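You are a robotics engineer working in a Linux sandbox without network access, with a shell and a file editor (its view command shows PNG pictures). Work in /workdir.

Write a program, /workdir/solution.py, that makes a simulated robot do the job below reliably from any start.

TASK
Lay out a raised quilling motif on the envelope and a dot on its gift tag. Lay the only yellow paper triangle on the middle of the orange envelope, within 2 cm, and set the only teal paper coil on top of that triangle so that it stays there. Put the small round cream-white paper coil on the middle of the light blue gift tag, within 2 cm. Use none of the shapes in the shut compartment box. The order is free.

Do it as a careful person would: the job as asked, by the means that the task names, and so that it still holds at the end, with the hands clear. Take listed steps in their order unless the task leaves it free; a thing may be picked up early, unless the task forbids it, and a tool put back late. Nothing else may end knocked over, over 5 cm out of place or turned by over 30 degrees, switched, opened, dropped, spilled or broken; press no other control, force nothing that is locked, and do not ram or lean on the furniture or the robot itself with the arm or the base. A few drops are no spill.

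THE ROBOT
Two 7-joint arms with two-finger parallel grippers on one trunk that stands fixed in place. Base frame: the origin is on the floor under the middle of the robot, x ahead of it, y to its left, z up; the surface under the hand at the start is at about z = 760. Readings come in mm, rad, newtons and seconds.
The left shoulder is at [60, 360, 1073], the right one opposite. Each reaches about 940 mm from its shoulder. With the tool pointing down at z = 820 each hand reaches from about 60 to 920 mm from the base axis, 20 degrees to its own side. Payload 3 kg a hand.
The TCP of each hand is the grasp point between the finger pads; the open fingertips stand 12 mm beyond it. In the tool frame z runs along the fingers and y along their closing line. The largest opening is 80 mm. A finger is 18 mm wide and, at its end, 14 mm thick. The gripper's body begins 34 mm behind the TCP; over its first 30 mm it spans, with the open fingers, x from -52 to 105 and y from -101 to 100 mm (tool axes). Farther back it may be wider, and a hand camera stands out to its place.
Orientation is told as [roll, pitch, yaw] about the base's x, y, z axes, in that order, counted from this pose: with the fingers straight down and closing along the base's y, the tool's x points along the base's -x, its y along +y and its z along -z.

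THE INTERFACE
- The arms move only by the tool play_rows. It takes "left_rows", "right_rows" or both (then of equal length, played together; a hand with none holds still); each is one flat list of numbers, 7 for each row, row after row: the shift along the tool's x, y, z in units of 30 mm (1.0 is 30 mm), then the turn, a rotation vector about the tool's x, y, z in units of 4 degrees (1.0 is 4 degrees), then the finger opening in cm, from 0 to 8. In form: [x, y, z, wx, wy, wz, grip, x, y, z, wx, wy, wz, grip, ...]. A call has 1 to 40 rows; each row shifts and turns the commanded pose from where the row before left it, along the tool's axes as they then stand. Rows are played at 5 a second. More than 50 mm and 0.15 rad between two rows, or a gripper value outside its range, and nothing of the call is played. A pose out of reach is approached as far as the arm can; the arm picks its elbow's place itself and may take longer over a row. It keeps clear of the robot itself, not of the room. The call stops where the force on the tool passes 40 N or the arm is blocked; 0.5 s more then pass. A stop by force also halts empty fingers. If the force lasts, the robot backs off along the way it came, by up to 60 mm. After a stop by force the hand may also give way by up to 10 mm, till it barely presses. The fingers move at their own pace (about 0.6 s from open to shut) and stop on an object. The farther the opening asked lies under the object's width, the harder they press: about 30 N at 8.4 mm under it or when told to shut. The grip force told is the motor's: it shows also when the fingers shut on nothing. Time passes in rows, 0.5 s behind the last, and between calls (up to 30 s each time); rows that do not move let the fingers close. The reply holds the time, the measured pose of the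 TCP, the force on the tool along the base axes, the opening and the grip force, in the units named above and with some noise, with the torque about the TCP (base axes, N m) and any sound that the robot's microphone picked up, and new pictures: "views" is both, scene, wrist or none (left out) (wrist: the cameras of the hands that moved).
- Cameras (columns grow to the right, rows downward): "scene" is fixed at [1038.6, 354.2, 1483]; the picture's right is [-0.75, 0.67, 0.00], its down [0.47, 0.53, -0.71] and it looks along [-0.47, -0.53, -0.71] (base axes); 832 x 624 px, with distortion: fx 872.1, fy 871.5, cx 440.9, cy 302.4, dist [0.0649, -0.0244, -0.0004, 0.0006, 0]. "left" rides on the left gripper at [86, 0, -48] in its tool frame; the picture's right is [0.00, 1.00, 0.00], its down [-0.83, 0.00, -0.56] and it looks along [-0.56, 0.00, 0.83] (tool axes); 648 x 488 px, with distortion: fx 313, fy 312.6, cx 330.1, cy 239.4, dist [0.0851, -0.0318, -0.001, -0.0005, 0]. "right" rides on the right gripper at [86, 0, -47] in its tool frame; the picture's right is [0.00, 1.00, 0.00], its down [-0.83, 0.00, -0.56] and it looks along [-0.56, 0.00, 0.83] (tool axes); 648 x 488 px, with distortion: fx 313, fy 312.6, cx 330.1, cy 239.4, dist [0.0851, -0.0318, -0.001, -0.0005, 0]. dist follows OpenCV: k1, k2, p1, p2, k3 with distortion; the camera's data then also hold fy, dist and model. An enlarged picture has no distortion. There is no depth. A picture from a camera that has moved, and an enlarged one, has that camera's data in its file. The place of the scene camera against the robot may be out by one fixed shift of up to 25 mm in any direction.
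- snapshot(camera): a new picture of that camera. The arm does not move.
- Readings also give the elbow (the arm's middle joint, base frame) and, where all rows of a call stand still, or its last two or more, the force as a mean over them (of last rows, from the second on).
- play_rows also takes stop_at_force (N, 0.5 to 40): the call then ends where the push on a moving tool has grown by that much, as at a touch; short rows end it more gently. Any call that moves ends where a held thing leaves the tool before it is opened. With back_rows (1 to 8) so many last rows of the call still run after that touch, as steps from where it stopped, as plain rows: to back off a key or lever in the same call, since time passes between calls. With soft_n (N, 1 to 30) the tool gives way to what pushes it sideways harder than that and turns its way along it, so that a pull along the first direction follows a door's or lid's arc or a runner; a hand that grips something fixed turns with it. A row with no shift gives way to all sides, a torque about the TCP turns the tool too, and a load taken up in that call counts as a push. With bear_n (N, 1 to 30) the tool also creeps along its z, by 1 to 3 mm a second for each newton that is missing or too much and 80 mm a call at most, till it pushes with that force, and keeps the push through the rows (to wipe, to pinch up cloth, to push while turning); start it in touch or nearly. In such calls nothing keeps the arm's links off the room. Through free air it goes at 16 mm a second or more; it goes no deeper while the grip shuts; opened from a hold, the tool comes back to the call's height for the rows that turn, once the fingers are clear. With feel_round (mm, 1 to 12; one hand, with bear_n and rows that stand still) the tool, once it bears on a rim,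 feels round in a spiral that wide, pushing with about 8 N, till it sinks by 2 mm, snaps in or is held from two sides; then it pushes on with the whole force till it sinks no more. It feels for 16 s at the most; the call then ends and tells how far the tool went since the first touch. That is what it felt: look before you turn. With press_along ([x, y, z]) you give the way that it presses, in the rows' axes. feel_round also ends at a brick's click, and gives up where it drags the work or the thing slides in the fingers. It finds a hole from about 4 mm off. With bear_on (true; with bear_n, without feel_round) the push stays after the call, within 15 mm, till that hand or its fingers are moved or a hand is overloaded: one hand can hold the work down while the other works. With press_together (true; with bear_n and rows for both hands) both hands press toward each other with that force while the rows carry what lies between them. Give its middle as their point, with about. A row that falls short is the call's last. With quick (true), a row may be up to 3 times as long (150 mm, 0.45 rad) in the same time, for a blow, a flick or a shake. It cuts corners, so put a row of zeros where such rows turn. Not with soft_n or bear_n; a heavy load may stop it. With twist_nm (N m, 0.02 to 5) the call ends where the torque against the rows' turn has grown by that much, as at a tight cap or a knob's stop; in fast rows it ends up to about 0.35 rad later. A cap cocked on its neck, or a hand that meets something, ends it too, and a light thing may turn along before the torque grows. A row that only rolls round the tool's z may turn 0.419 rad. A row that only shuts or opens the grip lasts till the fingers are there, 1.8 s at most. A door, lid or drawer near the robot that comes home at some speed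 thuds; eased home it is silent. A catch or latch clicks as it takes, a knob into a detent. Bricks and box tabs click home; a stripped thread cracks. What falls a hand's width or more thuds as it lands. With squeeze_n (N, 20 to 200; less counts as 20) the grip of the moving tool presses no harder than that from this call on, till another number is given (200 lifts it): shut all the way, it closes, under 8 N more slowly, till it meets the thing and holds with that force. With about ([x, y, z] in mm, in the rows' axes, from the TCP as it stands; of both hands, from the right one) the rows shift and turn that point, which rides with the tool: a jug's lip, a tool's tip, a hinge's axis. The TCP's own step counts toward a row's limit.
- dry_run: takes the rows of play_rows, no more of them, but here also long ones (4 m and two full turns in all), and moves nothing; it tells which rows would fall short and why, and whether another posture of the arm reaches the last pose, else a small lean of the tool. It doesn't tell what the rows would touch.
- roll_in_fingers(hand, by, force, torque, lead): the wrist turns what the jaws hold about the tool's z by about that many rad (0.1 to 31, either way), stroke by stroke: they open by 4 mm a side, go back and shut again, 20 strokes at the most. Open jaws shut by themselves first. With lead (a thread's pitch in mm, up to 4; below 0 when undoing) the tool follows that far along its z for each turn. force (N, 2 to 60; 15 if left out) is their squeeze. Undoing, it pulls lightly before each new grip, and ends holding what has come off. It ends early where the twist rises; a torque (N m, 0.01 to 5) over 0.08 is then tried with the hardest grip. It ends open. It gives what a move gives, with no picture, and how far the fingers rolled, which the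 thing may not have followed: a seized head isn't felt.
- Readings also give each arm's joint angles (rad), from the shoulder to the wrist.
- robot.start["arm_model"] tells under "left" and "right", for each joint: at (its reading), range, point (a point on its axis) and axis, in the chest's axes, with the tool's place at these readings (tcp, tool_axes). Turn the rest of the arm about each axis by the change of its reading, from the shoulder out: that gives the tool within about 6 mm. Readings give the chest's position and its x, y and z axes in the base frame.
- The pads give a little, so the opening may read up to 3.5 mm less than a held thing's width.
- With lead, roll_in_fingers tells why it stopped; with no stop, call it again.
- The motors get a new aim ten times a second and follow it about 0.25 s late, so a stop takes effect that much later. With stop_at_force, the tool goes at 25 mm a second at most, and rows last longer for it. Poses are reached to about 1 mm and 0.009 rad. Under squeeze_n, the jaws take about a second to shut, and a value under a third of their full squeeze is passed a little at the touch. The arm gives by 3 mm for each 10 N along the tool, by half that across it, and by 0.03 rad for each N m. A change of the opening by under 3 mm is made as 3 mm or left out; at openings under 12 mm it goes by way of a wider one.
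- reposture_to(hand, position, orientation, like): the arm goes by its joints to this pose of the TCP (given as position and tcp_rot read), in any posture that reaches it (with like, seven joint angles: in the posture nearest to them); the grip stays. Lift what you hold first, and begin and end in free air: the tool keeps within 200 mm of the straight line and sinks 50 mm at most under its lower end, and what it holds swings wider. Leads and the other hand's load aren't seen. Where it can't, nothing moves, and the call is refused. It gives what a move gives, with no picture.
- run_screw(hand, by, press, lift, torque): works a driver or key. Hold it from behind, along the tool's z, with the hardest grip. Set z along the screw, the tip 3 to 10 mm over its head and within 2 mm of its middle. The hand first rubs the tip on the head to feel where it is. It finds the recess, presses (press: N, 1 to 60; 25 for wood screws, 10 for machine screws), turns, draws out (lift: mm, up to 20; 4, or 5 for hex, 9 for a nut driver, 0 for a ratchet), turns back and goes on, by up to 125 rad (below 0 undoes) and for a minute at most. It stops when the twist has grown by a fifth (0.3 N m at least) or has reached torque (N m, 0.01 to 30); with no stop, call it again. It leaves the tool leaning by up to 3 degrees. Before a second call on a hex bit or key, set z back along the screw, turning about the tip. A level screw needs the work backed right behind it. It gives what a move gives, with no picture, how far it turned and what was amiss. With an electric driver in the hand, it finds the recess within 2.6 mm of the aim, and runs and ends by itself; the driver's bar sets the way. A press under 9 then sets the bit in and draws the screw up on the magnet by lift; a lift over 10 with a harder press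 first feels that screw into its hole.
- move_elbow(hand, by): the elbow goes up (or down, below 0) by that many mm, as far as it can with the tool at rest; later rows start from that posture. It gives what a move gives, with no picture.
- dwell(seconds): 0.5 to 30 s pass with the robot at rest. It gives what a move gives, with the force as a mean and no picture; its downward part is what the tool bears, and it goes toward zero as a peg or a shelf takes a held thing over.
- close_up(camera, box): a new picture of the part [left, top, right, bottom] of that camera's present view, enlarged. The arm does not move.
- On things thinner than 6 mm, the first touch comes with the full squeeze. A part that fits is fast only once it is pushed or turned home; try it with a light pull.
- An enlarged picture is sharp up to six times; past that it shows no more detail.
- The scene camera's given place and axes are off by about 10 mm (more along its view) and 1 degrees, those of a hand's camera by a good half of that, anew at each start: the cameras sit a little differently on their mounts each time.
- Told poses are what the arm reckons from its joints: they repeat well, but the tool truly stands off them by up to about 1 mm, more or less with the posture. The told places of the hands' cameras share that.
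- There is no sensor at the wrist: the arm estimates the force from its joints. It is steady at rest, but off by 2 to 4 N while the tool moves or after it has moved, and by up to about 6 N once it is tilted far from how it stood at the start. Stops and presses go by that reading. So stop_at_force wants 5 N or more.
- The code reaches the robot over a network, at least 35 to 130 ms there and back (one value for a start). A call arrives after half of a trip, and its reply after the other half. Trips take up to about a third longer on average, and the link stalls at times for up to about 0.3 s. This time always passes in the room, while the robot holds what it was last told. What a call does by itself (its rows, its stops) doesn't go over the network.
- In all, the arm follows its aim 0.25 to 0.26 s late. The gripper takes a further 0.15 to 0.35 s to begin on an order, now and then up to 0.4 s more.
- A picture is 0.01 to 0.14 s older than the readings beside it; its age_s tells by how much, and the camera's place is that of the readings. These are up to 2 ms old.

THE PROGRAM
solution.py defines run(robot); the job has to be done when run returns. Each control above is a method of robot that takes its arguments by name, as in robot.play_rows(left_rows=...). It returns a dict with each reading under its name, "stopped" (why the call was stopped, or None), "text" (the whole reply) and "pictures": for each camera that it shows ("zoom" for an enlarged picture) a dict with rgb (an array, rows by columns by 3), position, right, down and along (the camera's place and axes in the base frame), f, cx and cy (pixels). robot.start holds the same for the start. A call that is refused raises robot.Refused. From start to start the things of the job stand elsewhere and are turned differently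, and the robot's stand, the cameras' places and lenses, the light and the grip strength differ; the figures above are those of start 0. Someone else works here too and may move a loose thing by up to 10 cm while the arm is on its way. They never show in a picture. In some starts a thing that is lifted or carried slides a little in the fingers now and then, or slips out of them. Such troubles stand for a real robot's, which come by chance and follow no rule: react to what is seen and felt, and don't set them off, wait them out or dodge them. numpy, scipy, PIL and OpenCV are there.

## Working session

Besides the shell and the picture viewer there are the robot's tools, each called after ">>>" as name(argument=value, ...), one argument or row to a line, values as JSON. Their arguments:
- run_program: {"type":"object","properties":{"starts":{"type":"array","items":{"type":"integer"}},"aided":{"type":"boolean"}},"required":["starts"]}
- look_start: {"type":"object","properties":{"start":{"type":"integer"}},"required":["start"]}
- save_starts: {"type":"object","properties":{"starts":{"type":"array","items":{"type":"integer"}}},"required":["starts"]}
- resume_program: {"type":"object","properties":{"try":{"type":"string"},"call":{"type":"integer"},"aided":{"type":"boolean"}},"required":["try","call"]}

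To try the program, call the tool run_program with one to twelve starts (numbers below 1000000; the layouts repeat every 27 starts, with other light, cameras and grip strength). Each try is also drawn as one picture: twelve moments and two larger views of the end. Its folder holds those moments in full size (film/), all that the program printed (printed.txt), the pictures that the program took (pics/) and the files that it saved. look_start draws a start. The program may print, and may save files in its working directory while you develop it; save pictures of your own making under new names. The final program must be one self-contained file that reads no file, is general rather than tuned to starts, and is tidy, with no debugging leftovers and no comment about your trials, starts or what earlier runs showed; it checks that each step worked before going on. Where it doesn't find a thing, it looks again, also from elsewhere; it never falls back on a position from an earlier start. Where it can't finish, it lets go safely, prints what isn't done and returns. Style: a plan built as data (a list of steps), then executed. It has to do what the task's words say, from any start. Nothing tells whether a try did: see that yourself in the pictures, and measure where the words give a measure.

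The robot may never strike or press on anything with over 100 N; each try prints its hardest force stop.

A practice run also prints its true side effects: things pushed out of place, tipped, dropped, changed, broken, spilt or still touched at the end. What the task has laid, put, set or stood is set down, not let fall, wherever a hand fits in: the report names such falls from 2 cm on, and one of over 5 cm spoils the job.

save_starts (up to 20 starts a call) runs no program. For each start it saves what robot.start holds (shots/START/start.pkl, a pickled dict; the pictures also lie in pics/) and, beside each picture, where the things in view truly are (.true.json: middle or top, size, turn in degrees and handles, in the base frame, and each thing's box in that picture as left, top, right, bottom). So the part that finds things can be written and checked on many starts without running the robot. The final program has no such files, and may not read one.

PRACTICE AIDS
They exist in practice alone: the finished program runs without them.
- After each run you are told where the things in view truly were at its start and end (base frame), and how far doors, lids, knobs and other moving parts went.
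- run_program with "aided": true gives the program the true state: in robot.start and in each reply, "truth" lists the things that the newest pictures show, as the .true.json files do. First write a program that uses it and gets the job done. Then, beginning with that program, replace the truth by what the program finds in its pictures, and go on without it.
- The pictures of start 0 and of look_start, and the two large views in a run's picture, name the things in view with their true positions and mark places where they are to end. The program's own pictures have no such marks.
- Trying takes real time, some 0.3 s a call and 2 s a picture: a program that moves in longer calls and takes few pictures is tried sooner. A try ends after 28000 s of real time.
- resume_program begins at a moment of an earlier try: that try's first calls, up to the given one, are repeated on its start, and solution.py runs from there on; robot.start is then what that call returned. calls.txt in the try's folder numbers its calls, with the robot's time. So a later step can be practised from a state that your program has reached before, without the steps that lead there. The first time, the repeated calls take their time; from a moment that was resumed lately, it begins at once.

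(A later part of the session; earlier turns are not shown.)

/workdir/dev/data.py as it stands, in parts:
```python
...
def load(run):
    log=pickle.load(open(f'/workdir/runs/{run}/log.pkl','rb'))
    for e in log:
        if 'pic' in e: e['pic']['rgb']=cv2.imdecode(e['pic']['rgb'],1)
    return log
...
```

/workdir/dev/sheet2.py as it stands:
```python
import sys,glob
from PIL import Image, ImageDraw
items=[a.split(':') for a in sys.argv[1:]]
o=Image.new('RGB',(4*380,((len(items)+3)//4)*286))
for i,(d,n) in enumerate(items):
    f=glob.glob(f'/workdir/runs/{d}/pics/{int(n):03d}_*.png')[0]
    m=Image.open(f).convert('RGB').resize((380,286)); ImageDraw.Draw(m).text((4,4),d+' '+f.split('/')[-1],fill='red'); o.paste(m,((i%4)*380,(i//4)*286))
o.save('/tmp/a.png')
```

View /tmp/b2014.png

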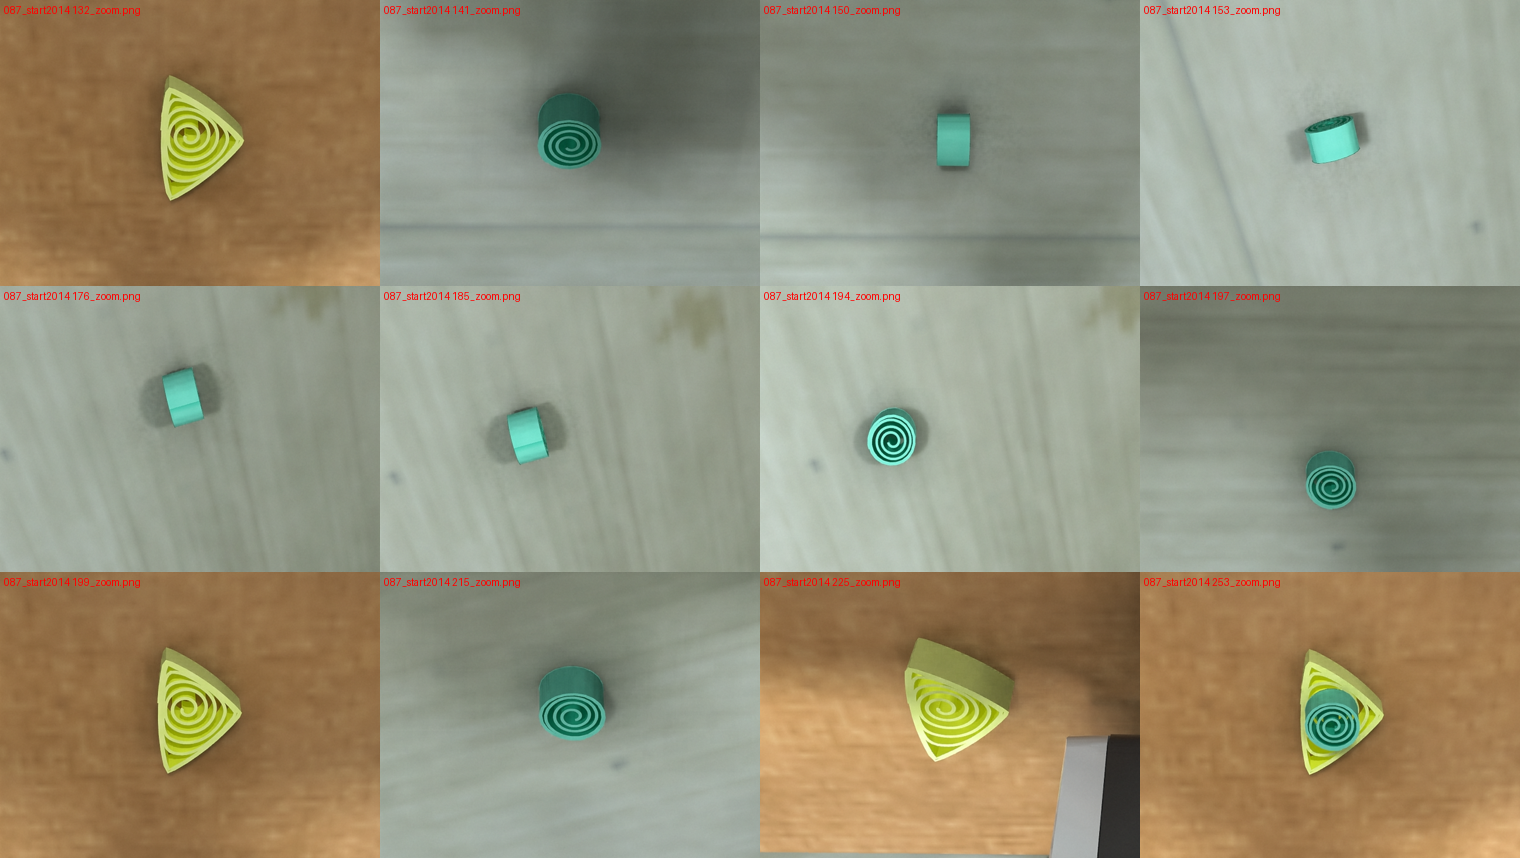

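```bash
cd /workdir && python3 - <<'E'
from PIL import Image
import glob
o=Image.new('RGB',(1600,400))
for i,(n,c) in enumerate([(141,(.5,.48)),(194,(.35,.53)),(215,(.51,.47)),(253,(.51,.53))]):
    m=Image.open(glob.glob(f'runs/087_start2014/pics/{n:03d}_*.png')[0]).convert('RGB');w,h=m.size
    r=w*.11
    o.paste(m.crop((int(c[0]*w-r),int(c[1]*h-r),int(c[0]*w+r),int(c[1]*h+r))).resize((400,400),Image.LANCZOS),(400*i,0))
o.save('/tmp/c.png')
E
python3 dev/sheet2.py 087_start2012:87 087_start2012:91 087_start2012:112 087_start2012:114 087_start2012:131 087_start2012:147 087_start2012:149 087_start2012:197
```

```text
(no output)
```

View /tmp/c.png

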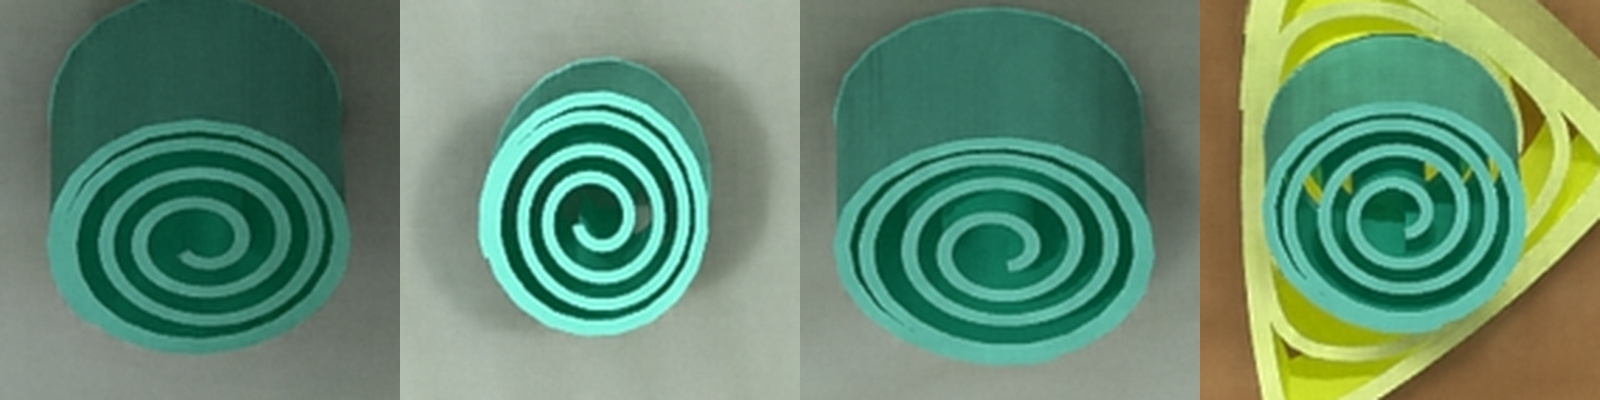

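View /tmp/a.png

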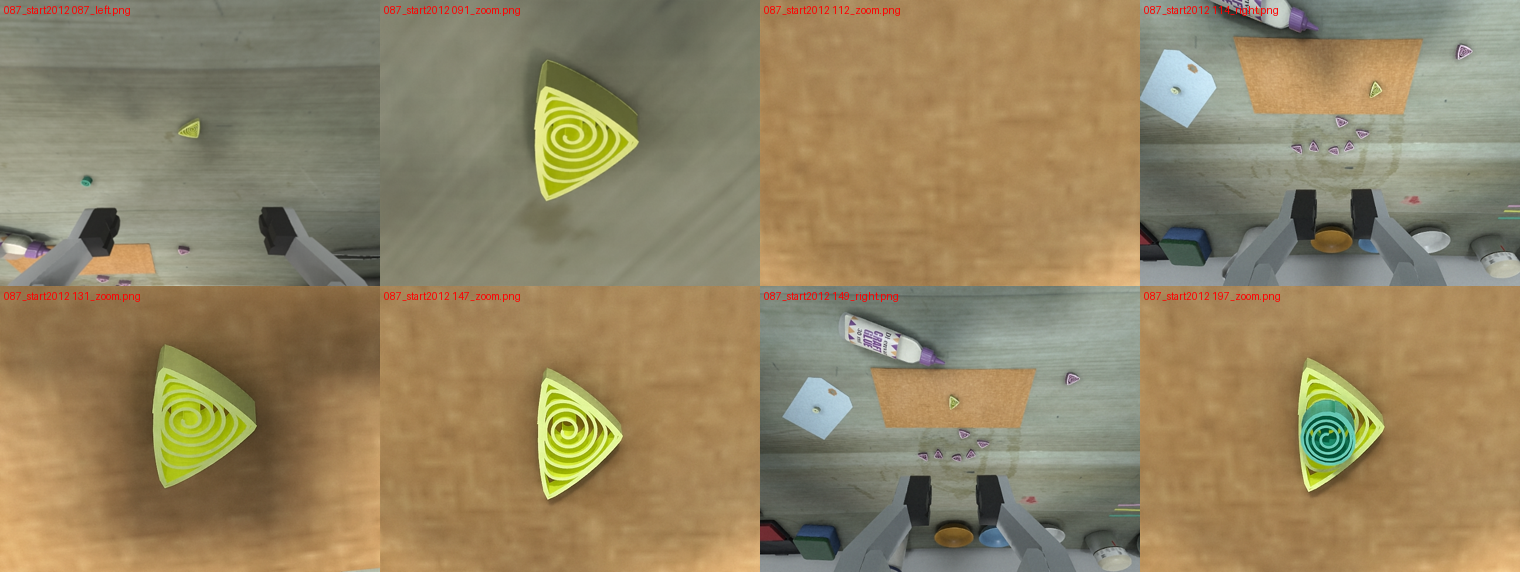

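```bash
cd /workdir && python3 - <<'E'
import json,glob,numpy as np
for n in (91,112,117,121,131,147):
    f=glob.glob(f'runs/087_start2012/pics/{n:03d}_*.json')[0]
    c=json.load(open(f))
    from PIL import Image
    w,h=Image.open(f[:-5]+'.png').size
    p=np.array(c['position']); fx=c.get('f',c.get('fx'))
    d=np.array(c['along'])+np.array(c['right'])*(w/2-c['cx'])/fx+np.array(c['down'])*(h/2-c['cy'])/fx
    print(n, np.round(p), 'looks at', np.round(p+d*(765-p[2])/d[2]))
E
cmp solution.py runs/087_start2012/solution.py && cmp solution.py runs/086_start2000/solution.py && echo "tested file = final file"; cat runs/086_start20*/printed.txt runs/087_start20*/printed.txt | sort | uniq -c
```

```text
91 [484. 175. 859.] looks at [532. 101. 765.]
112 [694. -45. 882.] looks at [737. -46. 765.]
117 [686.  -6. 883.] looks at [752.   4. 765.]
121 [685.  -5. 883.] looks at [751.   4. 765.]
131 [676.  21. 860.] looks at [751.   6. 765.]
147 [697. -49. 882.] looks at [741. -50. 765.]
tested file = final file
      1 Checked: the teal coil lies 222 mm from the middle of the yellow triangle.
      1 Checked: the yellow triangle lies 56 mm from the middle of the orange envelope.
     24 Done: the motif is on the envelope and the dot is on the tag.
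      1 Setback: the fingers did not close on the teal coil.
      1 Setback: the teal coil slipped out of the fingers.
      2 Setback: the yellow triangle slipped out of the fingers.
```

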